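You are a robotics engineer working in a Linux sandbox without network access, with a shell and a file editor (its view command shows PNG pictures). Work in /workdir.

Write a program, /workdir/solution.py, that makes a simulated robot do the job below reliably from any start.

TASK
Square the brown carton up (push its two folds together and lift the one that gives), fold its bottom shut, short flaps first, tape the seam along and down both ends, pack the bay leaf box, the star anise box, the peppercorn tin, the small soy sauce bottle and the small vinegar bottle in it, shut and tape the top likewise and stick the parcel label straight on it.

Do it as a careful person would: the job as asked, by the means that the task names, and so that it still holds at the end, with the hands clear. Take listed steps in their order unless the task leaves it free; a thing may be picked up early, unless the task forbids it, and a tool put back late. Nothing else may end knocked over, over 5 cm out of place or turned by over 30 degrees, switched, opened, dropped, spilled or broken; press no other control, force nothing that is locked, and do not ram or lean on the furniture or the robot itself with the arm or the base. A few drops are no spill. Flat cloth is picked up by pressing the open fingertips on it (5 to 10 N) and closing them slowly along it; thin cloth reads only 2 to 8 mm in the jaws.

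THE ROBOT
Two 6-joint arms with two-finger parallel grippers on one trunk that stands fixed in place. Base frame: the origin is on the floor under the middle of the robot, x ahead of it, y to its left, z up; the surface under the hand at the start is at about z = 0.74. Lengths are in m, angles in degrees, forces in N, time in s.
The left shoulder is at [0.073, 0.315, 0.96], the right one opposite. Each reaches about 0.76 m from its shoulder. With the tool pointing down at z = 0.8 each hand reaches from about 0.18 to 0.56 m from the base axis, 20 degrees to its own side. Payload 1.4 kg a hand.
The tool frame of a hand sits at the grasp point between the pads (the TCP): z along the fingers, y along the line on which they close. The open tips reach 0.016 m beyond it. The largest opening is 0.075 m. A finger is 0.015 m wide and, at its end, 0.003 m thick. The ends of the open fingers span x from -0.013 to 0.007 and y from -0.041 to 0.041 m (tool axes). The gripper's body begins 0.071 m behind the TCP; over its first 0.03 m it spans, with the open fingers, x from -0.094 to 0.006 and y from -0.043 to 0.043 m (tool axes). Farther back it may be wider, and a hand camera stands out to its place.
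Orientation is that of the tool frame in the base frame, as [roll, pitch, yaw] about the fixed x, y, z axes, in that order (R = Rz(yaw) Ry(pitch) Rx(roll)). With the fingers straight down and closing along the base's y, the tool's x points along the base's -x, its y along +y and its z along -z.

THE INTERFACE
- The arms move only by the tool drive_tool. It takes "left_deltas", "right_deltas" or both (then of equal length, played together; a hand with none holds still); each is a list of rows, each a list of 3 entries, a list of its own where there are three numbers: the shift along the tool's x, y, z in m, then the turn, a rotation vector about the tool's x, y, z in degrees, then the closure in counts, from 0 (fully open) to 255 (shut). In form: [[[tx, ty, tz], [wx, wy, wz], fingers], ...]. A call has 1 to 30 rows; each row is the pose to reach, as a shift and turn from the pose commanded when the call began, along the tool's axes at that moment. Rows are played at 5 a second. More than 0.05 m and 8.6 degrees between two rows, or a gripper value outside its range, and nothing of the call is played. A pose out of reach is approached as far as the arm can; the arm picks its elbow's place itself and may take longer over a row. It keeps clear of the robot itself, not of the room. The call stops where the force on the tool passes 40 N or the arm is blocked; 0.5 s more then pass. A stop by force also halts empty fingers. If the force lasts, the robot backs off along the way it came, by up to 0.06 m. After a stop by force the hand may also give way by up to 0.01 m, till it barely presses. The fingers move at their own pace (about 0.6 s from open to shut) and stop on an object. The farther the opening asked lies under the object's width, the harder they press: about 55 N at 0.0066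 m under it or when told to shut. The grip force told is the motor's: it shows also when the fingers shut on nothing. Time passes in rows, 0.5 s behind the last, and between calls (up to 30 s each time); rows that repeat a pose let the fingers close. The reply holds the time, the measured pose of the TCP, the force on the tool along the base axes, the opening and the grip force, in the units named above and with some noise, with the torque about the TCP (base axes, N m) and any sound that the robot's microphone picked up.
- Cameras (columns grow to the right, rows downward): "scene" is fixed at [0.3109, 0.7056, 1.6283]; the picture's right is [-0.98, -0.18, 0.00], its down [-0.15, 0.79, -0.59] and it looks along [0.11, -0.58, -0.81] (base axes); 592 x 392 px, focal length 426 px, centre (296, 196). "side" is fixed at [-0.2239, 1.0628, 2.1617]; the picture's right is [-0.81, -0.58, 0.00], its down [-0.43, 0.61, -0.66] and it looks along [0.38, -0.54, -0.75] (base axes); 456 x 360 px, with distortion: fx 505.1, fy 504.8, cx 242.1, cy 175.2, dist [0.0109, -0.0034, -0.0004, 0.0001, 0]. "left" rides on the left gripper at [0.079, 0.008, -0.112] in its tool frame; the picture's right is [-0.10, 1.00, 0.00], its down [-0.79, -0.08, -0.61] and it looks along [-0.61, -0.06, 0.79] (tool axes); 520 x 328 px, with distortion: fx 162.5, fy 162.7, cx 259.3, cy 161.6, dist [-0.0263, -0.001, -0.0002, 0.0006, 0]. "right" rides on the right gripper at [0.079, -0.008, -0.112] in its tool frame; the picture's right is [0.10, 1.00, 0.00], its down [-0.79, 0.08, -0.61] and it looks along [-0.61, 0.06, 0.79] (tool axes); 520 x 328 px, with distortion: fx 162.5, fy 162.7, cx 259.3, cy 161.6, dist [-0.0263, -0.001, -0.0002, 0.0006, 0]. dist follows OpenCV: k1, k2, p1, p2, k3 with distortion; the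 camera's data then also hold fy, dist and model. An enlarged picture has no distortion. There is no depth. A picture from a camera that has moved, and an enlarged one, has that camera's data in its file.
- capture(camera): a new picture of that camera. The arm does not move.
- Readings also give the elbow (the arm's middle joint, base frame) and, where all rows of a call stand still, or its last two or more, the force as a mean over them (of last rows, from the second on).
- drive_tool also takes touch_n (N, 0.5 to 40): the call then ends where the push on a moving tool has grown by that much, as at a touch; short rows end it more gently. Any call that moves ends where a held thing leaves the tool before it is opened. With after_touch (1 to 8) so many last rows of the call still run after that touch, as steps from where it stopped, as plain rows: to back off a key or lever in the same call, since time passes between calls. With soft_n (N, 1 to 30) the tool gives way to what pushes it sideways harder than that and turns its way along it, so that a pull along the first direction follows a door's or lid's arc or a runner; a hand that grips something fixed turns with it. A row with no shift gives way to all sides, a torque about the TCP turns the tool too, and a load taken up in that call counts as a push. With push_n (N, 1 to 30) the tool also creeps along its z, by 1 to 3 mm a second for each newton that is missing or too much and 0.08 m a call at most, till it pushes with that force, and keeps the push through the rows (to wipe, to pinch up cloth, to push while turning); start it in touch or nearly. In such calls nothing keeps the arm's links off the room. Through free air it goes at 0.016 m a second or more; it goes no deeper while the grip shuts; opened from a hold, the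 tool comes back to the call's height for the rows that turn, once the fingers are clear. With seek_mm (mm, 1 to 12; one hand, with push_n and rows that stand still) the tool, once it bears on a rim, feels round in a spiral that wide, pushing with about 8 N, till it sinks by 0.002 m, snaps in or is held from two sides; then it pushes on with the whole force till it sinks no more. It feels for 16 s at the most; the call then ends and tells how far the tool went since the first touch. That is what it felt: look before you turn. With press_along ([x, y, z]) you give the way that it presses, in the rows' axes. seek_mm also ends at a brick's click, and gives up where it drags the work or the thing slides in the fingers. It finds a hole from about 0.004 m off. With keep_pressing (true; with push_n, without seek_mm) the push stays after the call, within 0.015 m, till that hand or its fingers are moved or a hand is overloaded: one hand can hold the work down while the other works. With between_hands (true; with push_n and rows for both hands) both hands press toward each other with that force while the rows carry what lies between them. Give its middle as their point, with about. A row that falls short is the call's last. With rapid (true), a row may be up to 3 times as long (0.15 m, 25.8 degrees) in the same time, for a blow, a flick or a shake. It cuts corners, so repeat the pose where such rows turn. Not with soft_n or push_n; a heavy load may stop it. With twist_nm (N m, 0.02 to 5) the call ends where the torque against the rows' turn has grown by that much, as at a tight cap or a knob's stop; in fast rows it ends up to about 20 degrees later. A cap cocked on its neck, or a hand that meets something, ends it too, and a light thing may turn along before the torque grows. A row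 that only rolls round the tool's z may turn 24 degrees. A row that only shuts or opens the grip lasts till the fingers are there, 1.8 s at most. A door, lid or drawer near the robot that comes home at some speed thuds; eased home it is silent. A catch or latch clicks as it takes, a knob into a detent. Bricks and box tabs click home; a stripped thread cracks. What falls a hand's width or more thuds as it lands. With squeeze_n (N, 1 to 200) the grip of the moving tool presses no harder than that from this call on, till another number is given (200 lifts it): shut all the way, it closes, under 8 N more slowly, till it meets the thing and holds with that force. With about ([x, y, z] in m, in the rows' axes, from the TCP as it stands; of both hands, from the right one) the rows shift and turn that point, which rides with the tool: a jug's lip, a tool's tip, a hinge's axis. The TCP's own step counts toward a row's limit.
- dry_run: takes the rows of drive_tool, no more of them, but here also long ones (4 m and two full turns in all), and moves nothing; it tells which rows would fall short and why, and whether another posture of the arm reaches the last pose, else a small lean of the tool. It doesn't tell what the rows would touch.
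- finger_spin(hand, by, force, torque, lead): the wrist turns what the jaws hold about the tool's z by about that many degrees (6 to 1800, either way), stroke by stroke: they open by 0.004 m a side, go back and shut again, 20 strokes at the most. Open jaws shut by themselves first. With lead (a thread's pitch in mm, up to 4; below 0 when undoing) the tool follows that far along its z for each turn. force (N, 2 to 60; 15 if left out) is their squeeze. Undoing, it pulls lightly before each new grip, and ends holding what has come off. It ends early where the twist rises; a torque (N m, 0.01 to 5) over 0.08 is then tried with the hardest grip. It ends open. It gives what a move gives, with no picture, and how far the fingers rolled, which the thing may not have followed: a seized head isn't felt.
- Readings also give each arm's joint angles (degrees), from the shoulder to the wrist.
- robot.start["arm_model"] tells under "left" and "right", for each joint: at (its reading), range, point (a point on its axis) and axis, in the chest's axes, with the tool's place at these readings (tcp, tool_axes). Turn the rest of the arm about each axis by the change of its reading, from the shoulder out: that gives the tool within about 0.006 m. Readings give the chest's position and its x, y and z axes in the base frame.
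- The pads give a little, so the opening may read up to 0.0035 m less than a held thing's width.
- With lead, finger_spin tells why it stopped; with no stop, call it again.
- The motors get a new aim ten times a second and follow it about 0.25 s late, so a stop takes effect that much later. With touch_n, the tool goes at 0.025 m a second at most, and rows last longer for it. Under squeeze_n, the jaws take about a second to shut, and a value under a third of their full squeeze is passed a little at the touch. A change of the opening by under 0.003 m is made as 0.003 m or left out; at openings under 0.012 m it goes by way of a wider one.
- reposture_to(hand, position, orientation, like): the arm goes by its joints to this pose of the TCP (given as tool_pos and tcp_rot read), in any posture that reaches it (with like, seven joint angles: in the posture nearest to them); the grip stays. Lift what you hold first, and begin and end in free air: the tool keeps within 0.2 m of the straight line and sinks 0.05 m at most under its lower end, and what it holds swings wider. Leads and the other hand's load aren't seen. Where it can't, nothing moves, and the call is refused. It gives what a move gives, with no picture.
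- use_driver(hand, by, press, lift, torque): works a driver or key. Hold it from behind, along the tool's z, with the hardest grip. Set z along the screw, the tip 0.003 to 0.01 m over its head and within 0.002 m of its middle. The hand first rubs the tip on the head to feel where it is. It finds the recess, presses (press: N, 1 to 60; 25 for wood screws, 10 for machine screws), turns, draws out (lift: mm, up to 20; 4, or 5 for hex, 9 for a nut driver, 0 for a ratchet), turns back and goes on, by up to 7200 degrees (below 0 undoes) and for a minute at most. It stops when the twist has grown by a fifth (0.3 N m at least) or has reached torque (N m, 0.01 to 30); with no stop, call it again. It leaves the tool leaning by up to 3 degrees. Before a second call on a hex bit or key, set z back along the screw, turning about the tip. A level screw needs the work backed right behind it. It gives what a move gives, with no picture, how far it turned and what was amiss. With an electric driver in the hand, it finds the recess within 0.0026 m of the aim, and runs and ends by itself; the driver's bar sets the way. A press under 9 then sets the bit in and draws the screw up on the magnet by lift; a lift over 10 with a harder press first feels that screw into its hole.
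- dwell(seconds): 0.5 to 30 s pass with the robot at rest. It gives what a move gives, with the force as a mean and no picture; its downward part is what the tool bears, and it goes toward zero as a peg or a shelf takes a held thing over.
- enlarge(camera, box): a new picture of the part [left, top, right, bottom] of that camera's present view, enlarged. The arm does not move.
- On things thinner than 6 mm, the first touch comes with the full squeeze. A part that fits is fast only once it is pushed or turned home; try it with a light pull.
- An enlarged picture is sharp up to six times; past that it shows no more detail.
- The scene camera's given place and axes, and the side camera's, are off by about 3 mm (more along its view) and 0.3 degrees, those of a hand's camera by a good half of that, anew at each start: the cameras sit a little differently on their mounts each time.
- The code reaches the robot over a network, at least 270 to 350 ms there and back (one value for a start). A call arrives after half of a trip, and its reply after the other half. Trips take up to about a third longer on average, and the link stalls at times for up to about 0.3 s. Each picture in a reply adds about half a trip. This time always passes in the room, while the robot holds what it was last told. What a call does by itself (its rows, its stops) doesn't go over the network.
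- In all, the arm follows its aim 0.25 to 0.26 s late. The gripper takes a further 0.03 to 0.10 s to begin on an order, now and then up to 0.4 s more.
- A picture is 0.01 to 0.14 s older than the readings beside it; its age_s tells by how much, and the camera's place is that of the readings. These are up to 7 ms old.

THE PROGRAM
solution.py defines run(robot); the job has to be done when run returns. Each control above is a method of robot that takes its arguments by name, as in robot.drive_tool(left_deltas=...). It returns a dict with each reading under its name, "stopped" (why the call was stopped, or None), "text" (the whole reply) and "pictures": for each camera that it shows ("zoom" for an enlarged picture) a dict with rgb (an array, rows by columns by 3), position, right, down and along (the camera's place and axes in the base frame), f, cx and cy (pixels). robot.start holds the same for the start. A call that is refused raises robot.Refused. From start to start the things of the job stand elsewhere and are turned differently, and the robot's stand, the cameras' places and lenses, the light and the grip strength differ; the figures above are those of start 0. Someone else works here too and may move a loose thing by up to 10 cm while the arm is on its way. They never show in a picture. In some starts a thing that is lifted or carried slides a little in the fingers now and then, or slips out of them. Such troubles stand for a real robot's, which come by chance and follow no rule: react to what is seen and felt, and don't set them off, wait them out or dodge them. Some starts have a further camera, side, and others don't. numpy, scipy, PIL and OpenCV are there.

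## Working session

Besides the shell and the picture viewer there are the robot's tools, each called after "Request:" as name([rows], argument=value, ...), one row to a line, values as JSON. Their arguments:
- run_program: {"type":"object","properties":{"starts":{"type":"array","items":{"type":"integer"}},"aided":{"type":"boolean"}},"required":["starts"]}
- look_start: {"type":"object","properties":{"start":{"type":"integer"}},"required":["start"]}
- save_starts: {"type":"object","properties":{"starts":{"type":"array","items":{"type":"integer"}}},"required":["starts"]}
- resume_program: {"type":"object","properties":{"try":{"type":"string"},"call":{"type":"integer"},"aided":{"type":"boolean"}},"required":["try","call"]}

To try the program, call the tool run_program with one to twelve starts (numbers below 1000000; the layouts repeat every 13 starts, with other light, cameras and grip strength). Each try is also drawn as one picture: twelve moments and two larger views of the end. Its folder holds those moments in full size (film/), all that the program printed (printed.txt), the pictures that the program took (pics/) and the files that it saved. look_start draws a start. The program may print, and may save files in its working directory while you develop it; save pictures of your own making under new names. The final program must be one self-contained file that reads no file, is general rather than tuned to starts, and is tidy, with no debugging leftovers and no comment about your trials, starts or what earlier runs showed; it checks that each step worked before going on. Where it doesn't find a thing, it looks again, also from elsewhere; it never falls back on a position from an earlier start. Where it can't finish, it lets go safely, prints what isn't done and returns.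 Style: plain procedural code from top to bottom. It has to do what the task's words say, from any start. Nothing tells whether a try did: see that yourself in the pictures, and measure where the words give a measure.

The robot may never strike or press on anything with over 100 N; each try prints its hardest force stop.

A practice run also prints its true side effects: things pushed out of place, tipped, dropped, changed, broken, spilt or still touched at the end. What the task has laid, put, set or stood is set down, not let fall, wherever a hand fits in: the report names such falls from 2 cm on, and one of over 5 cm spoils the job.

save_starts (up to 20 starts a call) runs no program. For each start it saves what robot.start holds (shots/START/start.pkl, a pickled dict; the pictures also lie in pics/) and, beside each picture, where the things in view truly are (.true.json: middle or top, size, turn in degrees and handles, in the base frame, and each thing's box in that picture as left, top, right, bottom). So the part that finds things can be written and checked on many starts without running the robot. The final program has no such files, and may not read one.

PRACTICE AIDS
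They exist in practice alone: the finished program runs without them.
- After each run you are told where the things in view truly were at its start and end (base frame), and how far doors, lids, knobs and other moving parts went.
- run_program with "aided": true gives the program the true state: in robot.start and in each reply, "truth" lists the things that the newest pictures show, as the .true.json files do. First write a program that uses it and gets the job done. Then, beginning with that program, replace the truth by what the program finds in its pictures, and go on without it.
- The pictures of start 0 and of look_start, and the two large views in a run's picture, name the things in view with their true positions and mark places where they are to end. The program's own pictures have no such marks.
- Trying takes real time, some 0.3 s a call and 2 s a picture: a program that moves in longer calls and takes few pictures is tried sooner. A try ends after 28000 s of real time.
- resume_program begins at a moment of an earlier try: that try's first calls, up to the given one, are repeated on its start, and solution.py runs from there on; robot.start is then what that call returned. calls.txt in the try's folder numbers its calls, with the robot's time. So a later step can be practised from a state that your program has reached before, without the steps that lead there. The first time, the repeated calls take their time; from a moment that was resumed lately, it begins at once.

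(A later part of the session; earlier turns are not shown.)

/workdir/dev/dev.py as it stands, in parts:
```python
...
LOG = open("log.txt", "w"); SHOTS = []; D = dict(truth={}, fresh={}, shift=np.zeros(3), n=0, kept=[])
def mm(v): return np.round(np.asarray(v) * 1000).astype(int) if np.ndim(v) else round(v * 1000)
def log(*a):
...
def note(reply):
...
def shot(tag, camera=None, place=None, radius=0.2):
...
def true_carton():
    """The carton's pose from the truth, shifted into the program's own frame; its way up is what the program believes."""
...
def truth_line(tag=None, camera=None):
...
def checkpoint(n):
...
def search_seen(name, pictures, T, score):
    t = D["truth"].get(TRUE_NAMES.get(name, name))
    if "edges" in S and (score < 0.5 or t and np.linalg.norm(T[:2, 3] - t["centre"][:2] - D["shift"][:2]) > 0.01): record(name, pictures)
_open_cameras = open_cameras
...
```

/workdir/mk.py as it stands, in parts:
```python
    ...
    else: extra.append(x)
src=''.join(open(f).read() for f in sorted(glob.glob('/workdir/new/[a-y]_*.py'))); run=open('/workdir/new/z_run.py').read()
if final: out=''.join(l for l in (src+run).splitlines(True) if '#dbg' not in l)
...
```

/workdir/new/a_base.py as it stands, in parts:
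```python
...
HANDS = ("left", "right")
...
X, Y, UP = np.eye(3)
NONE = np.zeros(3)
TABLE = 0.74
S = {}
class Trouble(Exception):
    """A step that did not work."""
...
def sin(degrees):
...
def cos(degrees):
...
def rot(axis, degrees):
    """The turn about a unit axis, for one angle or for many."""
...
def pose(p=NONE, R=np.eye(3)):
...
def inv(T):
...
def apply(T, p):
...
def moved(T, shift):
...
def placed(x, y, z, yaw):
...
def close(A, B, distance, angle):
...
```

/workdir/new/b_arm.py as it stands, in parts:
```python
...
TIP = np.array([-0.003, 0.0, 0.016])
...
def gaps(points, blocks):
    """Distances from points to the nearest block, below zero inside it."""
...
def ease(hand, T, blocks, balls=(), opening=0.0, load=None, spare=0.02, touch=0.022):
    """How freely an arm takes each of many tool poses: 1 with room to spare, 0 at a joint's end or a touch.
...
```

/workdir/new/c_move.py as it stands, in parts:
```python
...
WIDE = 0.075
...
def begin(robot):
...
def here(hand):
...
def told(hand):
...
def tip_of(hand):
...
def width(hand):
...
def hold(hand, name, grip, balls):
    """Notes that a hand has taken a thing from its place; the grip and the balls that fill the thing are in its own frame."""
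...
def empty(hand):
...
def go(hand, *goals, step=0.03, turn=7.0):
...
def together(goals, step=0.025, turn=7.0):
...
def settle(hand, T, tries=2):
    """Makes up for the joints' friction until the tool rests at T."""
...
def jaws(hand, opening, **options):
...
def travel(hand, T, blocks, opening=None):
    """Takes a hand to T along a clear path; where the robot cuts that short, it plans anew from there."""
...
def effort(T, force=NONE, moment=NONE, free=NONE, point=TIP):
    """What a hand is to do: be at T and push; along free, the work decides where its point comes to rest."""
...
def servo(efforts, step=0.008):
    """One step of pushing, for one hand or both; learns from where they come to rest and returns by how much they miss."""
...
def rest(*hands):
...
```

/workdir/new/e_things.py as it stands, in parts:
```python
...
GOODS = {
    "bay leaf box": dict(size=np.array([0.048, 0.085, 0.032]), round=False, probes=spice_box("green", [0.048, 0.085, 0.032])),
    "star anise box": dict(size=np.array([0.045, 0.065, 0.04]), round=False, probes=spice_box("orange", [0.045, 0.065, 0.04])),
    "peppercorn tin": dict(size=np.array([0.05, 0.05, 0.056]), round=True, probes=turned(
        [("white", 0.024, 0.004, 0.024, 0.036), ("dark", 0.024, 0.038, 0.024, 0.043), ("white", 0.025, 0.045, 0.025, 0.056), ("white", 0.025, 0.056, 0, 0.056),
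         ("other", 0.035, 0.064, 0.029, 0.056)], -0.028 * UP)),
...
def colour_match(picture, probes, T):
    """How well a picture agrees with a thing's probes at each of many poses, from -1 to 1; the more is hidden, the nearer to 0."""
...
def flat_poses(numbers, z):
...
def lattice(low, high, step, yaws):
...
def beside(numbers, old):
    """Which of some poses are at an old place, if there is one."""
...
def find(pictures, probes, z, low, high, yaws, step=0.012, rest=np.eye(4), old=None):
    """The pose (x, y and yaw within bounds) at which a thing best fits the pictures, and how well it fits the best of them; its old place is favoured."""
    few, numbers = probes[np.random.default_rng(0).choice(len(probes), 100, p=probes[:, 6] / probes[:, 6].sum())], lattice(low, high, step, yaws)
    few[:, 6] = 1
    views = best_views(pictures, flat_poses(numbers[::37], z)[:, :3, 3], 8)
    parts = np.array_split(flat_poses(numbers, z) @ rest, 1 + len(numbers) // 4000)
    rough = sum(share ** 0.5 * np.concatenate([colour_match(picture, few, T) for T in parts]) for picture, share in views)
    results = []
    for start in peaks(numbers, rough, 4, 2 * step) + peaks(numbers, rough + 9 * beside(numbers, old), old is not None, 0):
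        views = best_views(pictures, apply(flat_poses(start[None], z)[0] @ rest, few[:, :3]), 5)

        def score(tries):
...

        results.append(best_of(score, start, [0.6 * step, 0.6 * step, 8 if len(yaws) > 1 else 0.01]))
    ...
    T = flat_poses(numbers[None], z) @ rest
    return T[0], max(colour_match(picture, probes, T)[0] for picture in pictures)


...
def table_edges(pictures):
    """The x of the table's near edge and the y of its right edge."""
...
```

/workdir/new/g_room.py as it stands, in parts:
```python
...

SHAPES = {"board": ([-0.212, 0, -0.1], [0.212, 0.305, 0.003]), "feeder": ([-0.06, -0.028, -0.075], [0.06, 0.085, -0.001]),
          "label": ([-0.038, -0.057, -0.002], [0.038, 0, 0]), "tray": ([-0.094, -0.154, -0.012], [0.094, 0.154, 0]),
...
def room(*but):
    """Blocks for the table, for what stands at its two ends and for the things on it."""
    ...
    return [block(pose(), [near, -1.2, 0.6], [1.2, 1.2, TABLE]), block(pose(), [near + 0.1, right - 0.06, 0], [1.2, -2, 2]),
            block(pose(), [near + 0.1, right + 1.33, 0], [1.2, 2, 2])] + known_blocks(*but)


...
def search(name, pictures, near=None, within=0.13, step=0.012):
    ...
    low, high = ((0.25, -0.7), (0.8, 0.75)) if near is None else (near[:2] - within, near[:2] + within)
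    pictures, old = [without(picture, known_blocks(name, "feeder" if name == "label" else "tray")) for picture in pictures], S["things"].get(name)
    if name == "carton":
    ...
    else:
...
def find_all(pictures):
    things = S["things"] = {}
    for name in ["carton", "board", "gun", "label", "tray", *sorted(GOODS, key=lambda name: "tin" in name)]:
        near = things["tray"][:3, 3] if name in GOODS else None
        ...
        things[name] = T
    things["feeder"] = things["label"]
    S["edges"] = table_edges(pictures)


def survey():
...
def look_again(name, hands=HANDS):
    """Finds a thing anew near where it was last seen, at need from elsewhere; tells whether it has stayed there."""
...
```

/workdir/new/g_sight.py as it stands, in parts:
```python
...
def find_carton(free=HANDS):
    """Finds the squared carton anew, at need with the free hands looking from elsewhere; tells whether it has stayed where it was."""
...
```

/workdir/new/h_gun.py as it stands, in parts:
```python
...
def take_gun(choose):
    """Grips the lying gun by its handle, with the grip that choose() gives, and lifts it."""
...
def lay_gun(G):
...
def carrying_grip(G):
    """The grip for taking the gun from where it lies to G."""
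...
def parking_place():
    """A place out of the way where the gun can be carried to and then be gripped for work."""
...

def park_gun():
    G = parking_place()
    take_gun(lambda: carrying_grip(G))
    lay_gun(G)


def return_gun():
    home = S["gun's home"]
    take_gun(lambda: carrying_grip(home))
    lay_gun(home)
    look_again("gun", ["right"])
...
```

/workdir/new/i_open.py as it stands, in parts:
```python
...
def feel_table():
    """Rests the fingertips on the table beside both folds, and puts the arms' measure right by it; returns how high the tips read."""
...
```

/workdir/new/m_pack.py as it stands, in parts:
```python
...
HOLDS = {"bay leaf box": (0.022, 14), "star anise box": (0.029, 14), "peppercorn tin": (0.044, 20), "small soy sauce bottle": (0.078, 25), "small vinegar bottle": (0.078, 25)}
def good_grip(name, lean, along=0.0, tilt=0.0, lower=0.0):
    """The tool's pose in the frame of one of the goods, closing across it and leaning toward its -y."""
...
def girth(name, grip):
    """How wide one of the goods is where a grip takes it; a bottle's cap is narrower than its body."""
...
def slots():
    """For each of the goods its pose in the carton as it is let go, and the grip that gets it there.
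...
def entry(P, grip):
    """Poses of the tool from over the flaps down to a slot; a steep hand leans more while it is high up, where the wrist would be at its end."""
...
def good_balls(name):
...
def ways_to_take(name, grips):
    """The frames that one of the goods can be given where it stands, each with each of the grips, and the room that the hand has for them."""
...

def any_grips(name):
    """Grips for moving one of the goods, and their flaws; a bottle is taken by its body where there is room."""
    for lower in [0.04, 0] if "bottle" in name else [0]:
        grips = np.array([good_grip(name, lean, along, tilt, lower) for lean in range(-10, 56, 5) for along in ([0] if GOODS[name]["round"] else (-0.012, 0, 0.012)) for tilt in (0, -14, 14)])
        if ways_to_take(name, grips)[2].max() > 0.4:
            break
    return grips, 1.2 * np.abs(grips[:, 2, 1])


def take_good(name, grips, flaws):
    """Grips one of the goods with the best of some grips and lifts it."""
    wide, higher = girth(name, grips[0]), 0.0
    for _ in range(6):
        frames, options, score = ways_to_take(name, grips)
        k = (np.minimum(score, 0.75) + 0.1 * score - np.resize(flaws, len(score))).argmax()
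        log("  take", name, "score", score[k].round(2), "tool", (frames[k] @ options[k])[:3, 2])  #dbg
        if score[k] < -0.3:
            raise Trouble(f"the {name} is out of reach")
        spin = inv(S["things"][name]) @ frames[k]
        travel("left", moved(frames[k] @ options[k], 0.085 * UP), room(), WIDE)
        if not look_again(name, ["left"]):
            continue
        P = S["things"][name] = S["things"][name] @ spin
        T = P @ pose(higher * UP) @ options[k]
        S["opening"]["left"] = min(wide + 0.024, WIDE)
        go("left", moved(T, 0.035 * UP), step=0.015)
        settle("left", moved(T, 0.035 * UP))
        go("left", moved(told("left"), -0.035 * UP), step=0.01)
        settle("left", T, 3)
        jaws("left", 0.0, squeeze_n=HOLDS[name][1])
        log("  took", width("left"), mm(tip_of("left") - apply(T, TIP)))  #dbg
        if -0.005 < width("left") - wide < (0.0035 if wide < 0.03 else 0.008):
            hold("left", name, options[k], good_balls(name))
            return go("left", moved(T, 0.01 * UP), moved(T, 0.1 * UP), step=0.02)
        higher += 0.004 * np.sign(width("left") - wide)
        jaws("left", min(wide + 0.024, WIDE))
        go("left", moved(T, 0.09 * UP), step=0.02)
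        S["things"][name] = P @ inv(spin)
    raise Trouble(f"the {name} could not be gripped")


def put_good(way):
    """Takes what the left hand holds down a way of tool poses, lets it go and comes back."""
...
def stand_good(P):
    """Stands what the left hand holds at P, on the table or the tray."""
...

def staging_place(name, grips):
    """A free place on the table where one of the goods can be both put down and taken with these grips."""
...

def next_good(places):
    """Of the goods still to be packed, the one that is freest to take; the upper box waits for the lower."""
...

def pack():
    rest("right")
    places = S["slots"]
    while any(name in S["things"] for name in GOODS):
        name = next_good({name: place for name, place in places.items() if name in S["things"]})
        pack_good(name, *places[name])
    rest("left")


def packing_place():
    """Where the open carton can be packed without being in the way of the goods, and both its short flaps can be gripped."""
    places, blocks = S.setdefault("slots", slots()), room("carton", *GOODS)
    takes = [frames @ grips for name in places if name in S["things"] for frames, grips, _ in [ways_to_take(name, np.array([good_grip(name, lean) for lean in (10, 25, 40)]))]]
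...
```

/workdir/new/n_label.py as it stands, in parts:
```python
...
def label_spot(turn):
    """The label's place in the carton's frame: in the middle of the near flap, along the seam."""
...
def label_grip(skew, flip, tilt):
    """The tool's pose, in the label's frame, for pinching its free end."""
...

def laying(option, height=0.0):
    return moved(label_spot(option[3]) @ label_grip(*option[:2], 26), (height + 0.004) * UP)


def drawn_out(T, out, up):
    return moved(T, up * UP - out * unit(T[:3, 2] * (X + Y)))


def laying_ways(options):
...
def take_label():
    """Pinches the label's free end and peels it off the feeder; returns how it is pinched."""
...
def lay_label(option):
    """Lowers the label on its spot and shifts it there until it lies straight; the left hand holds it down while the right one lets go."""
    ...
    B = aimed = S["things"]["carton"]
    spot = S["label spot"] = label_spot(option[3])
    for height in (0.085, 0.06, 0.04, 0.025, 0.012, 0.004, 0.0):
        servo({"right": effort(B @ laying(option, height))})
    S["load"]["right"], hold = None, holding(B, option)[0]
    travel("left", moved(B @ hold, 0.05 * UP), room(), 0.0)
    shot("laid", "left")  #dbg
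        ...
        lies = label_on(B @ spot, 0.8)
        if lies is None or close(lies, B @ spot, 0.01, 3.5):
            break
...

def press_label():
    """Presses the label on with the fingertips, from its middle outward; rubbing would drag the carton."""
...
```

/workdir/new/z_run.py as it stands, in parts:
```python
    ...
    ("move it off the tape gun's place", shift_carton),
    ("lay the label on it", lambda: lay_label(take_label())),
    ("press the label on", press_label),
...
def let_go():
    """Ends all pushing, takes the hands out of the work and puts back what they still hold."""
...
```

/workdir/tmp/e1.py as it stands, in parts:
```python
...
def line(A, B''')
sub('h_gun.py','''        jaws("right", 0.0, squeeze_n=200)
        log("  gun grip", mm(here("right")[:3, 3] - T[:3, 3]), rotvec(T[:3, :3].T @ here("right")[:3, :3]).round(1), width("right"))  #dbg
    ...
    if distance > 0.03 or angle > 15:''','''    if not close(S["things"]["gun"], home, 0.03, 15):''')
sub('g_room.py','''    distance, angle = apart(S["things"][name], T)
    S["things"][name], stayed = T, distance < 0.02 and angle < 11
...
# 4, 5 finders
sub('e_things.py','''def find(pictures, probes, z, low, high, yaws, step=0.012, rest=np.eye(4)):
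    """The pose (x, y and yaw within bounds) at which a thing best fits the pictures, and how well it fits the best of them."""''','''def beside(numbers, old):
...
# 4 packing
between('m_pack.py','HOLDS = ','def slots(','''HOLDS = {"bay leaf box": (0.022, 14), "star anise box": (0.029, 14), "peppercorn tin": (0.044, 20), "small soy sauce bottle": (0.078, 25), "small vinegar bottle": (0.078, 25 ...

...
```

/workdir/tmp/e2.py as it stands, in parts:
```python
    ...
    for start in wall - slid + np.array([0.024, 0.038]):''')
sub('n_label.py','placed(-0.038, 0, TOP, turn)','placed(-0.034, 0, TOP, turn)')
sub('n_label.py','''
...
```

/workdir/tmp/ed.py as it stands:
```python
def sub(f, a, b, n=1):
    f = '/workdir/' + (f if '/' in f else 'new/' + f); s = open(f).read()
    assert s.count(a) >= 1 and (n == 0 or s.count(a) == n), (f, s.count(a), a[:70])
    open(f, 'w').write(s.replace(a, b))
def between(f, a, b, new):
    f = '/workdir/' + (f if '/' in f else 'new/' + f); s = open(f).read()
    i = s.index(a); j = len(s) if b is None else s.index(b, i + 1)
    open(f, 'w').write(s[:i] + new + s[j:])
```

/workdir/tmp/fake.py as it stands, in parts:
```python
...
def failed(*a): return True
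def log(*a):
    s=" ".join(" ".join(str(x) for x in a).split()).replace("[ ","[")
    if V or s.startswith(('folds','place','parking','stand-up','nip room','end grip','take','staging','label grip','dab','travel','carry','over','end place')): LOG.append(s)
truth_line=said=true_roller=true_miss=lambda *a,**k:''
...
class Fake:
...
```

```bash
cd /workdir/tmp; cat > e105.py <<'EOF'
from ed import *
# label
between('n_label.py','def laying(option','def drawn_out','''def laying(option, height=0.0):
    """The tool's pose over the carton; a pinch that is both skewed and tilted turns the label in the jaws, which is made up for."""
    skew, flip, tilt, turn = option
    twist = math.degrees((1 - cos(tilt)) / 2 * sin(2 * skew))
    return moved(label_spot(turn - twist) @ label_grip(skew, flip, 26), (height + 0.004) * UP)


''')
sub('n_label.py','''    spot = S["label spot"] = label_spot(option[3])
    for height in (0.085, 0.06, 0.04, 0.025, 0.012, 0.004, 0.0):
        servo({"right": effort(B @ laying(option, height))})
''','''    for height in (0.085, 0.06, 0.04, 0.025, 0.012, 0.004, 0.0):
        servo({"right": effort(B @ laying(option, height))})
    spot = S["label spot"] = label_spot(option[3])
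''')
sub('n_label.py','close(lies, B @ spot, 0.01, 3.5)','close(lies, B @ spot, 0.016, 5)')
sub('n_label.py','def press_label():','''def put_label():
    if "label spot" not in S:
        lay_label(take_label())


def press_label():''')
sub('z_run.py','lambda: lay_label(take_label())','put_label')
# search
sub('g_room.py','''    pictures, old = [without''','''    low, high = np.maximum(low, np.subtract(S["edges"], 0.04)), np.minimum(high, (0.9, S["edges"][1] + TABLE_LENGTH))
    pictures, old = [without''')
sub('g_room.py','right + 1.33, 0]','right + TABLE_LENGTH, 0]')
sub('g_room.py','SHAPES = {"board"','TABLE_LENGTH = 1.33\nSHAPES = {"board"')
sub('g_room.py','''    things = S["things"] = {}
''','''    things, S["edges"] = {}, table_edges(pictures)
    S["things"] = things
''')
sub('g_room.py','''    things["feeder"] = things["label"]
    S["edges"] = table_edges(pictures)
''','''    things["feeder"] = things["label"]
''')
sub('e_things.py','return T[0], max(colour_match(picture, probes, T)[0] for picture in pictures)','return T[0], max(colour_match(picture, probes, T)[0] for picture in pictures) + 0.1 * beside(numbers, old)')
sub('../dev/dev.py'.replace('../',''),'if "edges" in S and (score','if "feeder" in S["things"] and (score')
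# gun
between('h_gun.py','def park_gun','def return_gun','''def park_gun():
    def choose():
        S["parking"] = parking_place()
        return carrying_grip(S["parking"])

    take_gun(choose)
    lay_gun(S["parking"])


''')
# packing
between('m_pack.py','def any_grips','def put_good','''def any_grips(name):
    """Grips for moving one of the goods, and their flaws; a bottle is taken by its body where there is room, and what has toppled at a slant."""
    upright = S["things"][name][2, 2] > 0.9
    leans, shifts = range(-10, 56, 5) if upright else (-45, -40, 40, 45, 50), [0] if GOODS[name]["round"] else (-0.012, 0, 0.012)
    for lower in [0.04, 0][:1 + upright] if "bottle" in name else [0 if upright else 0.01]:
        grips = np.array([good_grip(name, lean, along, tilt, lower) for lean in leans for along in shifts for tilt in (0, -14, 14)])
        if ways_to_take(name, grips)[2].max() > 0.4:
            break
    return grips, 1.2 * np.abs(grips[:, 2, 1])


def take_good(name, grips, flaws):
    """Grips one of the goods with the best of some grips and lifts it; tells whether it was still in its place for that."""
    frames, grips, score = ways_to_take(name, grips)
    k = (np.minimum(score, 0.75) + 0.1 * score - np.resize(flaws, len(score))).argmax()
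    log("  take", name, "score", score[k].round(2), "tool", (frames[k] @ grips[k])[:3, 2])  #dbg
    if score[k] < -0.3:
        raise Trouble(f"the {name} is out of reach")
    grip, spin, wide, higher = grips[k], inv(S["things"][name]) @ frames[k], girth(name, grips[k]), 0.0
    travel("left", moved(frames[k] @ grip, 0.085 * UP), room(), WIDE)
    for _ in range(4):
        if not look_again(name, ["left"]):
            return False
        T = S["things"][name] @ spin @ pose(higher * UP) @ grip
        S["opening"]["left"] = min(wide + 0.024, WIDE)
        go("left", moved(T, 0.035 * UP), step=0.015)
        settle("left", moved(T, 0.035 * UP))
        go("left", moved(told("left"), -0.035 * UP), step=0.01)
        settle("left", T, 3)
        jaws("left", 0.0, squeeze_n=HOLDS[name][1])
        log("  took", width("left"), mm(tip_of("left") - apply(T, TIP)))  #dbg
        if -0.008 < width("left") - wide < (0.0035 if wide < 0.03 else 0.008):
            S["things"][name] = S["things"][name] @ spin
            hold("left", name, grip, good_balls(name))
            go("left", moved(T, 0.01 * UP), moved(T, 0.1 * UP), step=0.02)
            return True
        higher += 0.004 * np.sign(width("left") - wide)
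        jaws("left", min(wide + 0.024, WIDE))
        go("left", moved(T, 0.085 * UP), step=0.02)
    raise Trouble(f"the {name} could not be gripped")


''')
between('m_pack.py','def staging_place','def next_good','''def staging_place(name, grip, next_grip):
    """A free place on the table, if possible well off its edge, where one of the goods can be put down with one grip and taken with the next."""
    size, blocks = GOODS[name]["size"], room()
    P = flat_poses(lattice((S["edges"][0] + 0.06, -0.1), (0.58, 0.68), 0.025, np.arange(0, 360, 15)), TABLE + size[2] / 2).reshape(-1, 24, 4, 4)
    clear = (gaps(P[:, 0, :3, 3], blocks[1:]) - size[1] / 2) / 0.04
    P, clear = P[clear > 0.3], clear[clear > 0.3, None]
    put, take = (np.min([ease("left", moved(P @ T, above * UP).reshape(-1, 4, 4), blocks, (), WIDE) for above in (0, 0.1)], 0).reshape(-1, 24) for T in (grip, next_grip))
    score = np.minimum(np.minimum(put, clear), take.max(1, keepdims=True) if GOODS[name]["round"] else take)
    log("  staging room", score.max().round(2))  #dbg
    return P.reshape(-1, 4, 4)[(score + np.minimum(P[..., 0, 3] - S["edges"][0], 0.2)).argmax()]


def pack_good(name, P, grip):
    """Takes one of the goods to its slot, at need by way of a free place; leaves it if it is not where it was last seen."""
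    if ways_to_take(name, grip[None])[2].max() < 0.45:
        if not take_good(name, *any_grips(name)):
            return
        stand_good(staging_place(name, S["held"]["left"]["grip"], grip))
        log("  staging", mm(S["things"][name][:2, 3]))  #dbg
    if not take_good(name, grip[None], [0]):
        return
    for _ in range(4):
        travel("left", S["things"]["carton"] @ entry(P, grip)[0], room())
        if find_carton(["left"]):
            break
    put_good([S["things"]["carton"] @ T for T in entry(P, grip)])
    shot(name, "left"); log("  in", name, mm(apply(inv(true_carton()), D["recent"][name]["centre"] + D["shift"]) - P[:3, 3]) if name in D["recent"] else "", truth_line())  #dbg


''')
between('m_pack.py','def pack():','def packing_place','''def pack():
    rest("right")
    for _ in range(16):
        places = {name: place for name, place in S["slots"].items() if name in S["things"]}
        if not places:
            return rest("left")
        name = next_good(places)
        pack_good(name, *places[name])
    raise Trouble("the goods are not where they seem to be")


''')
EOF
python3 e105.py && cd .. && ./mk.py -q && cat tmp/nl.py | head -40; python3 - <<'EOF'
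import pickle
print(pickle.load(open('/workdir/tmp/edges.pkl','rb')))
EOF
```

```text
import glob,pickle,json,sys,time,os
for f in sorted(glob.glob('/workdir/new/[a-y]_*.py')): exec(compile(open(f).read(),f,'exec'))
np.set_printoptions(precision=3,suppress=True,linewidth=220)
log=print; D={}
st=pickle.load(open('/workdir/shots/0/start.pkl','rb')); load_arms(st)
def layout(n):
    D={}
    for f in glob.glob(f'/workdir/shots/{n}/pics/*.true.json'):
        for t in json.load(open(f))['things']: D[t['name']]=t
    if 'brown carton' not in D:
        t=D['brown carton inside']; D['brown carton']=dict(centre=list(np.round(np.array(t['top'])+rot(UP,t['yaw']+90)@[0.044,0,-0.076],3)),yaw=t['yaw'])
    return D
def rawpic(path):
    c=json.load(open(path.replace('.png','.json'))); c={k:(np.array(v) if isinstance(v,list) else v) for k,v in c.items()}
    c['rgb']=cv2.imread(path)[...,::-1].copy(); return c
LAY=pickle.load(open('/workdir/tmp/L.pkl','rb'))
def lay_things(n):
    D=LAY[n]; t=D['brown carton']; C=placed(*t['centre'][:2],TABLE,t['yaw']+90); TH={'carton':C}
    g=D.get('red tape gun'); TH['gun']=placed(*g['centre'][:2],GUN_LYING,g['yaw']) if g else C@placed(0,-0.345,0.029,0)
    l=D['parcel label']; TH['label']=placed(*l['centre'][:2],0.815,l['yaw'])
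    TH['board']=pickle.load(open('/workdir/tmp/boards.pkl','rb'))[n]
    for k,gd in GOODS.items():
        if k in D: TH[k]=placed(*D[k]['centre'][:2],0.744+gd['size'][2]/2,D[k]['yaw'])
    return TH
def lay_blocks(TH,but=()):
    bl=[block(pose(),[0.2,-1,0.6],[1.2,1,TABLE]),block(TH['label'],[-0.06,-0.03,-0.075],[0.06,0.087,0.0]),block(TH['label'],[-0.038,-0.057,-0.002],[0.038,0,0.0]),block(TH['board'],[-0.16,-0.21,-0.05],[0.16,0.21,0.003])]
    bl[-1]=block(TH['board'],[-0.212,0,-0.1],[0.212,0.305,0.003])
    if 'gun' not in but: bl+=gun_blocks(TH['gun'])
    return bl+[block(TH[k],-g['size']/2,g['size']/2) for k,g in GOODS.items() if k in TH and k not in but]
def mm(v): return np.round(np.asarray(v)*1000).astype(int)
def resume(run,n):
    state,arm,read,d=pickle.load(open(glob.glob(f'/workdir/runs/{run}*/ck{n}.pkl')[0],'rb')); S.update(state); ARM.update(arm); READ.update(read)
def why(hand,T,blocks,balls=(),opening=0.0,load=None):
    q,r,links=postures(ARM[hand],T[None]); own=hand_balls(opening)
    if load is not None: own=np.vstack([own,load])
    P=np.vstack([apply(T,own[:,:3]),links[0]]); R=np.r_[own[:,3],LINK_RADII]; out=[]
    for i,b in enumerate(list(blocks)+TRUNK):
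        g=gaps(P,[b])-R; out.append((g.min(),f'block{i}',g.argmin()))
    for i,b in enumerate(balls):
        g=np.linalg.norm(P-b[:3],axis=1)-R-b[3]; out.append((g.min(),f'ball{i}',g.argmin()))
[(np.float64(0.272), np.float64(-0.686)), (np.float64(0.27), np.float64(-0.65)), (np.float64(0.318), np.float64(-0.622)), (np.float64(0.228), np.float64(-0.526)), (np.float64(0.222), np.float64(-0.6900000000000001)), (np.float64(0.21800000000000003), np.float64(-0.71)), (np.float64(0.222), np.float64(-0.732)), (np.float64(0.222), np.float64(-0.698)), (np.float64(0.21600000000000003), np.float64(-0.54)), (np.float64(0.318), np.float64(-0.73)), (np.float64(0.222), np.float64(-0.6000000000000001)), (np.float64(0.264), np.float64(-0.5920000000000001)), (np.float64(0.272), np.float64(-0.682))]
```

```bash
cd /workdir; sed -i 's/S\["edges"\]\[1\] + TABLE_LENGTH))/S["edges"][1] + TABLE_LENGTH - 0.04))/' new/g_room.py; nproc; free -g | head -2; sed -i "s/('folds','place'/('  staging','folds','place'/" tmp/fake.py; (for n in "0 1 2" "3 4 5" "6 7 8" "9 10 11 12"; do OMP_NUM_THREADS=1 python3 tmp/fake.py $n > "tmp/fake_${n%% *}.txt" 2>&1 & done; wait); cat tmp/fake_[0369].txt | cut -c1-260
```

```text
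2
               total        used        free      shared  buff/cache   available
Mem:               3           0           3           0           0           3
== layout 0 
 7 t=280 n=154 cpu=5 staging room 0.84 | staging [407 400] | staging room 0.84 | staging [432 425] | staging room 1.0 | staging [407 -100]
     ! take_good 0.08 left 0/2 q=[ -2. 64. 65. 12. 124. 35.] room=35 block5:2@[ 3 26 14] block9:72@link13 block2:154@[ 85  0 -119]
== layout 1 
 7 t=242 n=138 cpu=4 staging room 0.84 | staging [380 400] | staging room 0.84 | staging [405 375]
     ! take_good 0.07 left 3/4 q=[-13. 52. 84. 23. 55. -55.] room=53 block5:1@[ 3 38 14] block6:10@[-47 44 -29] block10:92@link13
== layout 2 
 2 t=180 n=33 cpu=1 
     ! feel_table -0.08 left 0/1 q=[ 7. 51. 95. 18. 78. 10.] room=65 block5:-2@[-47  8 -29] block7:21@[-80 31 -86] block8:52@[ -8 31 -86]
     ! break_fold 0.18 left 0/8 q=[ 7. 50. 95. 19. 78. 11.] room=65 block5:4@[-47  8 -29] block7:28@[-80 31 -86] block8:55@[ -8 31 -86]
 7 t=258 n=138 cpu=4 staging room 1.0 | staging [478 550] | staging room 0.82 | staging [378 300]
     ! take_good 0.07 left 0/2 q=[ -7. 67. 55. 23. 112. 28.] room=25 block5:1@[ 3 26 14] block6:21@[-57 34 -40] block10:67@link13
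== layout 3 
 4 t=163 n=72 cpu=9 place [0.453 -0.035] 50 score 0.44
 7 t=253 n=138 cpu=4 staging room 0.85 | staging [413 325] | staging room 0.84 | staging [438 325]
     ! take_good 0.08 left 0/2 q=[-22. 61. 68. 11. 94.  5.] room=38 block5:2@[ 3 26 14] block6:20@[-57 34 -40] block10:75@link13
 8 t=161 n=72 cpu=6 place [0.503 -0.097] 10 score 0.4 | place [0.465 -0.097] 40 score 0.32
== layout 4 
 7 t=244 n=138 cpu=4 staging room 0.85 | staging [382 400] | staging room 0.84 | staging [407 450]
     ! take_good 0.07 left 3/4 q=[ 0. 54. 80.  8. 73. -21.] room=50 block5:1@[ 3 38 14] block6:10@[-47 44 -29] block2:62@[ -9 -38 14]
== layout 5 
 7 t=196 n=104 cpu=4 
     ! take_good 0.08 left 0/2 q=[ -0. 60. 67. 36. 127. 63.] room=37 block5:2@[ 3 26 14] block6:22@[-57 34 -40] block10:79@link13
== layout 6 
 7 t=248 n=138 cpu=4 staging room 1.0 | staging [432 475] | staging room 0.84 | staging [407 425]
     ! take_good 0.07 left 0/2 q=[ 1. 53. 83.  8. 108. 23.] room=53 block5:1@[ 3 26 14] block6:21@[-57 34 -40] block10:90@link13
== layout 7 
 3 t=33 n=13 cpu=1 
     ! stand_up 0.29 right 0/6 q=[ 75. -19. 154. -4. 122. -43.] room=21 block14:6@[ -5 38 -62] block15:98@link0 ball20:271@[-76 38 -62]
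 7 t=203 n=107 cpu=5 
     ! take_good 0.08 left 0/2 q=[ 9. 39. 107. 41. 130. 101.] room=17 block5:2@[ 3 26 14] block7:29@[-57 -34 -40] block6:75@[-28 -29 -8]
== layout 8 
 4 t=163 n=71 cpu=8 place [0.478 -0.135] 45 score 0.44
 5 t=146 n=78 cpu=9 travel left room -0.08 4
     ! tape_down -0.23 left 6/7 q=[16. 63. 27. 87. 42. 92.] room=-3 block11:71@link13 ball2:107@link5 ball1:110@link5
     ! rest/travel 0.05 left 0/24 q=[17. 61. 31. 85. 43. 90.] room=1 block18:60@[-9 2 14] block17:61@[-9 2 14] block12:65@[-9 2 14]
 6 t=118 n=63 cpu=5 end place 0.41
 7 t=266 n=142 cpu=4 staging room 0.85 | staging [401 325] | staging room 0.84 | staging [401 325]
     ! take_good 0.07 left 3/4 q=[-12. 55. 75. 54. 130. 97.] room=21 block5:1@[ 3 -38 14] block7:22@[-57 -46 -40] block6:77@[-28 -41 -8]
 8 t=162 n=73 cpu=7 place [0.49 -0.11] 10 score 0.33 | place [0.453 -0.097] 40 score 0.39
 10 t=49 n=28 cpu=2 place [0.365 0.19 ] 40 score 0.34 | nip room [np.float64(0.59), np.float64(0.42)]
== layout 9 
 7 t=226 n=134 cpu=4 staging room 0.83 | staging [403 400] | staging room 0.83 | staging [378 350]
     ! take_good 0.07 left 3/4 q=[ 7. 53. 84.  5. 79. -14.] room=54 block5:1@[ 3 38 14] block6:10@[-47 44 -29] block10:90@link13
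== layout 10 
 2 t=177 n=32 cpu=1 
     ! feel_table 0.2 left 0/1 q=[ 18. 41. 117.  5. 81. 21.] room=58 block8:4@[ -8 31 -86] block5:6@[ -4 11 -49] block7:26@[-44 31 -86]
     ! break_fold 0.26 left 0/8 q=[ 18. 40. 117.  6. 81. 21.] room=58 block8:5@[ -8 31 -86] block5:12@[-28 10 -41] block7:31@[-44 31 -86]
 7 t=191 n=104 cpu=4 
     ! take_good 0.07 left 3/4 q=[ -4. 38. 108. 28. 130. 81.] room=37 block5:1@[ 3 -38 14] block9:114@link13 block2:132@[ 85  0 -119]
== layout 11 
 7 t=187 n=104 cpu=3 
     ! take_good 0.08 left 0/2 q=[-39. 31. 124. -7. 64. -35.] room=51 block5:2@[ 3 -26 14] block7:29@[-57 -34 -40] block6:75@[-28 -29 -8]
== layout 12 
 7 t=214 n=120 cpu=3 staging room 0.82 | staging [332 500]
     ! take_good 0.07 left 3/4 q=[ -9. 43. 101.  8. 60. -43.] room=58 block5:1@[ 3 -38 14] block6:10@[-47 44 -29] block10:106@link13
```

```bash
cd /workdir; cat > tmp/t12.py <<'EOF'
exec(open('/workdir/tmp/fake.py').read().split("if __name__")[0])
for n in (4,2,8):
  for name in ("small vinegar bottle","peppercorn tin"):
    S.clear(); R=Fake(n); begin(R)
    st,R=pickle.load(open(f'/workdir/tmp/fk/{n}_7.pkl','rb')); S.update(st,robot=R,adrift={})
    p0=S['things'][name][:3,3].copy()
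    for other in GOODS:
        if other!=name: S['things'].pop(other,None)
    for p in (p0,(0.4,0.4)):
        out=[]
        for yaw in range(0,360,45):
            S['things'][name]=placed(p[0],p[1],TABLE+0.004+GOODS[name]['size'][0]/2,yaw)@pose(NONE,rot(X,90))
            grips,flaws=any_grips(name); frames,g,score=ways_to_take(name,grips)
            k=(np.minimum(score,0.75)+0.1*score-np.resize(flaws,len(score))).argmax()
            T=S['things'].pop(name); LOG.clear(); staging_place(name,g[k],S['slots'][name][1])
            out.append(f"{score[k]:.2f}/{LOG[-1].split()[-1]}/{math.degrees(math.asin(-g[k][1,2])):.0f}")
        print(n,name[:13],np.round(p[:2],2),*out)
EOF
OMP_NUM_THREADS=1 python3 tmp/t12.py
```

```text
4 small vinegar [0.6  0.37] 0.76/0.85/-45 -1.30/0.85/50 -2.34/0.85/50 -1.81/0.85/50 0.79/0.7/-45 1.00/0.85/-45 1.00/0.85/-45 1.00/0.85/-45
4 small vinegar [0.4 0.4] 0.67/0.7/-45 0.57/0.85/50 -1.57/0.85/50 -0.75/0.85/50 0.67/0.85/50 1.00/0.85/-45 0.88/0.85/-45 0.88/0.85/-45
4 peppercorn ti [0.5  0.42] 0.90/0.96/-45 -0.08/1.0/50 -2.35/1.0/50 -2.11/1.0/50 0.49/0.66/-45 1.00/0.96/-45 1.00/0.96/-45 1.00/0.93/-45
4 peppercorn ti [0.4 0.4] 0.65/0.66/-45 0.43/1.0/50 -1.95/0.93/-45 -0.99/1.0/50 0.70/1.0/50 1.00/0.96/-45 0.86/0.96/-45 0.86/0.96/-45
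2 small vinegar [0.55 0.43] 0.94/0.82/-45 -1.16/0.83/50 -2.30/0.83/50 -2.05/0.83/50 0.65/0.7/-45 1.00/0.82/-45 1.00/0.82/-45 1.00/0.82/-45
2 small vinegar [0.4 0.4] 0.89/0.82/-45 0.57/0.83/50 -1.57/0.83/50 -0.75/0.83/50 0.67/0.83/50 1.00/0.82/-45 0.88/0.82/-45 0.94/0.82/-45
2 peppercorn ti [0.47 0.36] 0.66/1.0/50 -0.08/1.0/50 -2.43/1.0/50 -2.02/1.0/50 0.70/1.0/50 1.00/0.96/-45 1.00/0.96/-45 1.00/0.96/-45
2 peppercorn ti [0.4 0.4] 0.86/0.96/-45 0.42/1.0/50 -1.95/0.93/-45 -1.00/1.0/50 0.70/1.0/50 1.00/0.96/-45 0.86/0.96/-45 0.93/0.96/-45
8 small vinegar [0.54 0.55] 1.00/0.84/-45 0.37/0.84/-45 -2.06/0.84/50 -2.25/0.84/50 -1.16/0.84/50 0.91/0.84/-45 1.00/0.84/-45 1.00/0.84/-45
8 small vinegar [0.4 0.4] 0.88/0.84/-45 0.57/0.84/50 -1.58/0.84/50 -0.75/0.84/50 0.67/0.84/50 1.00/0.84/-45 0.88/0.84/-45 0.94/0.84/-45
8 peppercorn ti [0.51 0.65] 1.00/0.96/-45 0.76/0.93/-45 -1.79/1.0/50 -2.35/1.0/50 -1.32/1.0/50 0.60/0.96/-45 1.00/0.96/-45 1.00/0.96/-45
8 peppercorn ti [0.4 0.4] 0.85/0.96/-45 0.42/1.0/50 -1.96/0.93/-45 -1.00/1.0/50 0.70/1.0/50 1.00/0.96/-45 0.86/0.96/-45 0.93/0.96/-45
```

```bash
cd /workdir/tmp; cat > e106.py <<'EOF'
from ed import *
between('m_pack.py','def any_grips','def take_good','''def any_grips(name):
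    """Grips for moving one of the goods, and their flaws.

    A bottle is taken by its body where there is room; what has toppled is taken at a slant, or else from above."""
    body, shifts = 0.04 * ("bottle" in name), [0] if GOODS[name]["round"] else (-0.012, 0, 0.012)
    standing = [(range(-10, 56, 5), body), (range(-10, 56, 5), 0)]
    toppled = [((-45, -40, 40, 45, 50), body), ((-105, -90, -75, 75, 90, 105), body)]
    for leans, lower in standing if S["things"][name][2, 2] > 0.9 else toppled:
        grips = np.array([good_grip(name, lean, along, tilt, lower) for lean in leans for along in shifts for tilt in (0, -14, 14)])
        if ways_to_take(name, grips)[2].max() > 0.4:
            break
    return grips, 1.2 * np.abs(grips[:, 2, 1])


''')
between('m_pack.py','def staging_place','def pack_good','''def staging_place(name, next_grip):
    """A free place on the table, if possible well off its edge, where the left hand can put down what it holds and take it with the next grip.

    What has toppled and is held from above stays lying, with its top turned toward the robot."""
    size, held, blocks = GOODS[name]["size"], S["held"]["left"], room()
    lying = abs(held["grip"][2, 2]) < 0.4
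    P = flat_poses(lattice((S["edges"][0] + 0.06, -0.1), (0.58, 0.68), 0.025, np.arange(0, 360, 15)), TABLE + size[0 if lying else 2] / 2).reshape(-1, 24, 4, 4)
    clear = (gaps(P[:, 0, :3, 3], blocks[1:]) - size.max() / 2) / 0.03
    P, clear = P[clear > 0.3] @ pose(NONE, held["place"][:3, :3] if lying else np.eye(3)), clear[clear > 0.3, None]

    def room_with(grip):
        return np.min([ease("left", moved(P @ grip, above * UP).reshape(-1, 4, 4), blocks, (), WIDE) for above in (0, 0.1)], 0).reshape(-1, 24)

    if lying:
        then = 0.5 - 0.5 * P[..., 0, 2]
    else:
        then = room_with(next_grip).max(1, keepdims=True) if GOODS[name]["round"] else room_with(next_grip)
    score = np.minimum(np.minimum(room_with(held["grip"]), clear), then)
    log("  staging room", score.max().round(2))  #dbg
    return P.reshape(-1, 4, 4)[(score + np.minimum(P[..., 0, 3] - S["edges"][0], 0.2)).argmax()]


''')
sub('m_pack.py','stand_good(staging_place(name, S["held"]["left"]["grip"], grip))','stand_good(staging_place(name, grip))')
sub('m_pack.py','''    if not take_good(name, grip[None], [0]):
        return
''','''    if ways_to_take(name, grip[None])[2].max() < 0.1 or not take_good(name, grip[None], [0]):
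        return
''')
sub('tmp/t12.py',"T=S['things'].pop(name); LOG.clear(); staging_place(name,g[k],S['slots'][name][1])","S['things'][name]=frames[k]; hold('left',name,g[k],good_balls(name)); LOG.clear(); P=staging_place(name,S['slots'][name][1]); empty('left'); nx=''\n            if P[2,2]<0.9: S['things'][name]=P; G=any_grips(name)[0]; nx=f'>{ways_to_take(name,G)[2].max():.2f},{abs(G[0,2,2]):.1f}'")
sub('tmp/t12.py','/{math.degrees(math.asin(-g[k][1,2])):.0f}','{nx}')
EOF
python3 e106.py; cd ..; OMP_NUM_THREADS=1 python3 tmp/t12.py
```

```text
4 small vinegar [0.6  0.37] 0.76/0.85 0.76/0.85>0.80,0.7 0.34/0.85>0.80,0.7 0.76/0.85>1.00,0.3 0.79/0.7 1.00/0.85 1.00/0.85 1.00/0.85
4 small vinegar [0.4 0.4] 0.67/0.7 0.57/0.85 1.00/0.85>1.00,0.3 1.00/0.85>1.00,0.3 0.67/0.85 1.00/0.85 0.88/0.85 0.88/0.85
4 peppercorn ti [0.5  0.42] 0.88/1.0 1.00/0.86>0.91,0.7 1.00/0.86>0.91,0.7 1.00/0.85>1.00,0.3 1.00/0.85>1.00,0.3 1.00/0.99 1.00/0.99 1.00/1.0
4 peppercorn ti [0.4 0.4] 0.41/0.88 0.57/1.0 1.00/0.85>1.00,0.3 1.00/0.85>1.00,0.3 0.48/1.0 1.00/0.99 0.84/0.99 0.79/0.99
2 small vinegar [0.55 0.43] 0.94/0.82 0.98/0.75>0.91,0.3 0.91/0.75>0.91,0.3 0.95/0.85>0.92,0.7 0.65/0.7 1.00/0.82 1.00/0.82 1.00/0.82
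2 small vinegar [0.4 0.4] 0.89/0.82 0.57/0.82 1.00/0.8>0.90,0.7 1.00/0.8>0.90,0.7 0.67/0.82 1.00/0.82 0.88/0.82 0.94/0.82
2 peppercorn ti [0.47 0.36] 0.41/1.0 1.00/0.75>0.85,0.3 1.00/0.82>0.90,0.7 1.00/0.85>0.77,0.7 0.70/1.0 1.00/0.96 0.97/0.96 1.00/0.96
2 peppercorn ti [0.4 0.4] 0.83/0.96 0.57/1.0 1.00/0.82>0.90,0.7 1.00/0.82>0.90,0.7 0.70/1.0 1.00/0.96 0.84/0.96 0.91/0.96
8 small vinegar [0.54 0.55] 1.00/0.84 0.76/0.89>0.53,0.7 0.76/0.85>0.82,0.7 0.73/0.85>0.85,0.7 0.76/0.92>0.89,0.7 0.91/0.84 1.00/0.84 1.00/0.84
8 small vinegar [0.4 0.4] 0.88/0.84 0.57/0.84 1.00/0.85>0.85,0.7 1.00/0.85>0.85,0.7 0.67/0.84 1.00/0.84 0.88/0.84 0.94/0.84
8 peppercorn ti [0.51 0.65] 1.00/1.0 0.71/1.0 0.22/0.88>1.00,0.7 -1.16/0.93>1.00,0.7 0.71/0.88>0.90,0.7 0.96/0.88 1.00/1.0 1.00/1.0
8 peppercorn ti [0.4 0.4] 0.76/1.0 0.57/1.0 1.00/0.85>0.90,0.7 1.00/0.85>0.90,0.7 0.70/1.0 1.00/1.0 0.84/1.0 0.91/1.0
```

```bash
cd /workdir/tmp; cat > e107.py <<'EOF'
from ed import *
sub('m_pack.py','        then = 0.5 - 0.5 * P[..., 0, 2]\n','        then = np.max([room_with(placed(0, 0, 0, spin) @ good_grip(name, lean)) for spin in (0, 180) for lean in (-45, 45)], 0)\n')
sub('m_pack.py','clear), then)','clear), np.maximum(then, 0.15))')
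sub('m_pack.py','stays lying, with its top turned toward the robot.','stays lying, turned so that it can be taken at a slant.')
EOF
python3 e107.py; cd ..; OMP_NUM_THREADS=1 python3 tmp/t12.py
cat > x/topple.py <<'EOF'

def run(robot):
    begin(robot); note(robot.start); survey(); checkpoint(0)
    feel_table(); together({h: [moved(told(h), 0.06 * UP)] for h in HANDS}); rest(*HANDS)
    S["slots"] = slots(); dice = np.random.default_rng(int(abs(robot.start["left_tool_pos"][0]) * 1e4))
    names = sorted([n for n in GOODS if GOODS[n]["round"]], key=lambda n: -ways_to_take(n, any_grips(n)[0])[2].max())
    for name in names:
        log("=====", name); size = GOODS[name]["size"]
        try:
            grips = np.array([good_grip(name, lean, 0, 0, 0.04 * ("bottle" in name)) for lean in (45, 50)])
            while not take_good(name, grips, [0]): pass
            g = S["held"]["left"]["grip"]
            P = flat_poses(lattice((S["edges"][0] + 0.1, 0.2), (0.55, 0.55), 0.025, np.arange(0, 360, 15)), TABLE + size[0] / 2) @ pose(NONE, rot(X, 90))
            P = np.concatenate([P, P @ placed(0, 0, 0, 180)])
            sc = np.minimum((gaps(P[:, :3, 3], room()[1:]) - 0.04) / 0.04, np.min([ease("left", moved(P @ g, a * UP), room(), (), WIDE) for a in (0, 0.1)], 0))
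            P = P[dice.choice(np.flatnonzero(sc > min(0.6, sc.max() - 0.05)))]
            stand_good(P); shot("laid", "left"); log("  laid", mm(P[:3, 3]), P[:3, 2]); rest("left")
            S["things"][name] = placed(P[0, 3] + 0.03, P[1, 3] - 0.03, TABLE + size[2] / 2, 20); S["dropped"].add(name)
            grip = S["slots"][name][1]
            for _ in range(6):
                if ways_to_take(name, grip[None])[2].max() < 0.45:
                    if take_good(name, *any_grips(name)):
                        stand_good(staging_place(name, grip)); log("  staging", mm(S["things"][name][:2, 3]), S["things"][name][:3, 2]); shot("staged", "left")
                elif take_good(name, grip[None], [0]):
                    shot("taken", "scene", here("left")[:3, 3], 0.15); stand_good(staging_place(name, grip)); log("  OK", S["reply"]["time_s"]); break
        except Trouble as t:
            failed(t, 0); let_go()
    rest("left"); shot("end", "scene", np.array([0.45, 0.4, 0.76]), 0.25)
EOF
./mk.py -q x/topple.py
```

```text
4 small vinegar [0.6  0.37] 0.76/0.85 0.76/0.75>0.85,0.7 0.34/0.75>0.85,0.7 0.76/0.72>0.89,0.7 0.79/0.7 1.00/0.85 1.00/0.85 1.00/0.85
4 small vinegar [0.4 0.4] 0.67/0.7 0.57/0.85 1.00/0.71>1.00,0.7 1.00/0.71>1.00,0.7 0.67/0.85 1.00/0.85 0.88/0.85 0.88/0.85
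4 peppercorn ti [0.5  0.42] 0.88/1.0 1.00/0.77>1.00,0.7 1.00/0.77>1.00,0.7 1.00/0.88>0.95,0.7 1.00/0.88>0.95,0.7 1.00/0.99 1.00/0.99 1.00/1.0
4 peppercorn ti [0.4 0.4] 0.41/0.88 0.57/1.0 1.00/0.74>1.00,0.7 1.00/0.74>1.00,0.7 0.48/1.0 1.00/0.99 0.84/0.99 0.79/0.99
2 small vinegar [0.55 0.43] 0.94/0.82 0.98/0.7>1.00,0.7 0.91/0.7>1.00,0.7 0.95/0.8>0.99,0.7 0.65/0.7 1.00/0.82 1.00/0.82 1.00/0.82
2 small vinegar [0.4 0.4] 0.89/0.82 0.57/0.82 1.00/0.72>1.00,0.7 1.00/0.72>1.00,0.7 0.67/0.82 1.00/0.82 0.88/0.82 0.94/0.82
2 peppercorn ti [0.47 0.36] 0.41/1.0 1.00/0.77>1.00,0.7 1.00/0.77>1.00,0.7 1.00/0.83>1.00,0.7 0.70/1.0 1.00/0.96 0.97/0.96 1.00/0.96
2 peppercorn ti [0.4 0.4] 0.83/0.96 0.57/1.0 1.00/0.77>1.00,0.7 1.00/0.77>1.00,0.7 0.70/1.0 1.00/0.96 0.84/0.96 0.91/0.96
8 small vinegar [0.54 0.55] 1.00/0.84 0.76/0.92>1.00,0.7 0.76/0.75>0.87,0.7 0.73/0.73>1.00,0.7 0.76/0.76>1.00,0.7 0.91/0.84 1.00/0.84 1.00/0.84
8 small vinegar [0.4 0.4] 0.88/0.84 0.57/0.84 1.00/0.72>1.00,0.7 1.00/0.72>1.00,0.7 0.67/0.84 1.00/0.84 0.88/0.84 0.94/0.84
8 peppercorn ti [0.51 0.65] 1.00/1.0 0.71/1.0 0.22/0.87>1.00,0.7 -1.16/0.85>1.00,0.7 0.71/0.78>1.00,0.7 0.96/0.88 1.00/1.0 1.00/1.0
8 peppercorn ti [0.4 0.4] 0.76/1.0 0.57/1.0 1.00/0.77>1.00,0.7 1.00/0.77>1.00,0.7 0.70/1.0 1.00/1.0 0.84/1.0 0.91/1.0
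```

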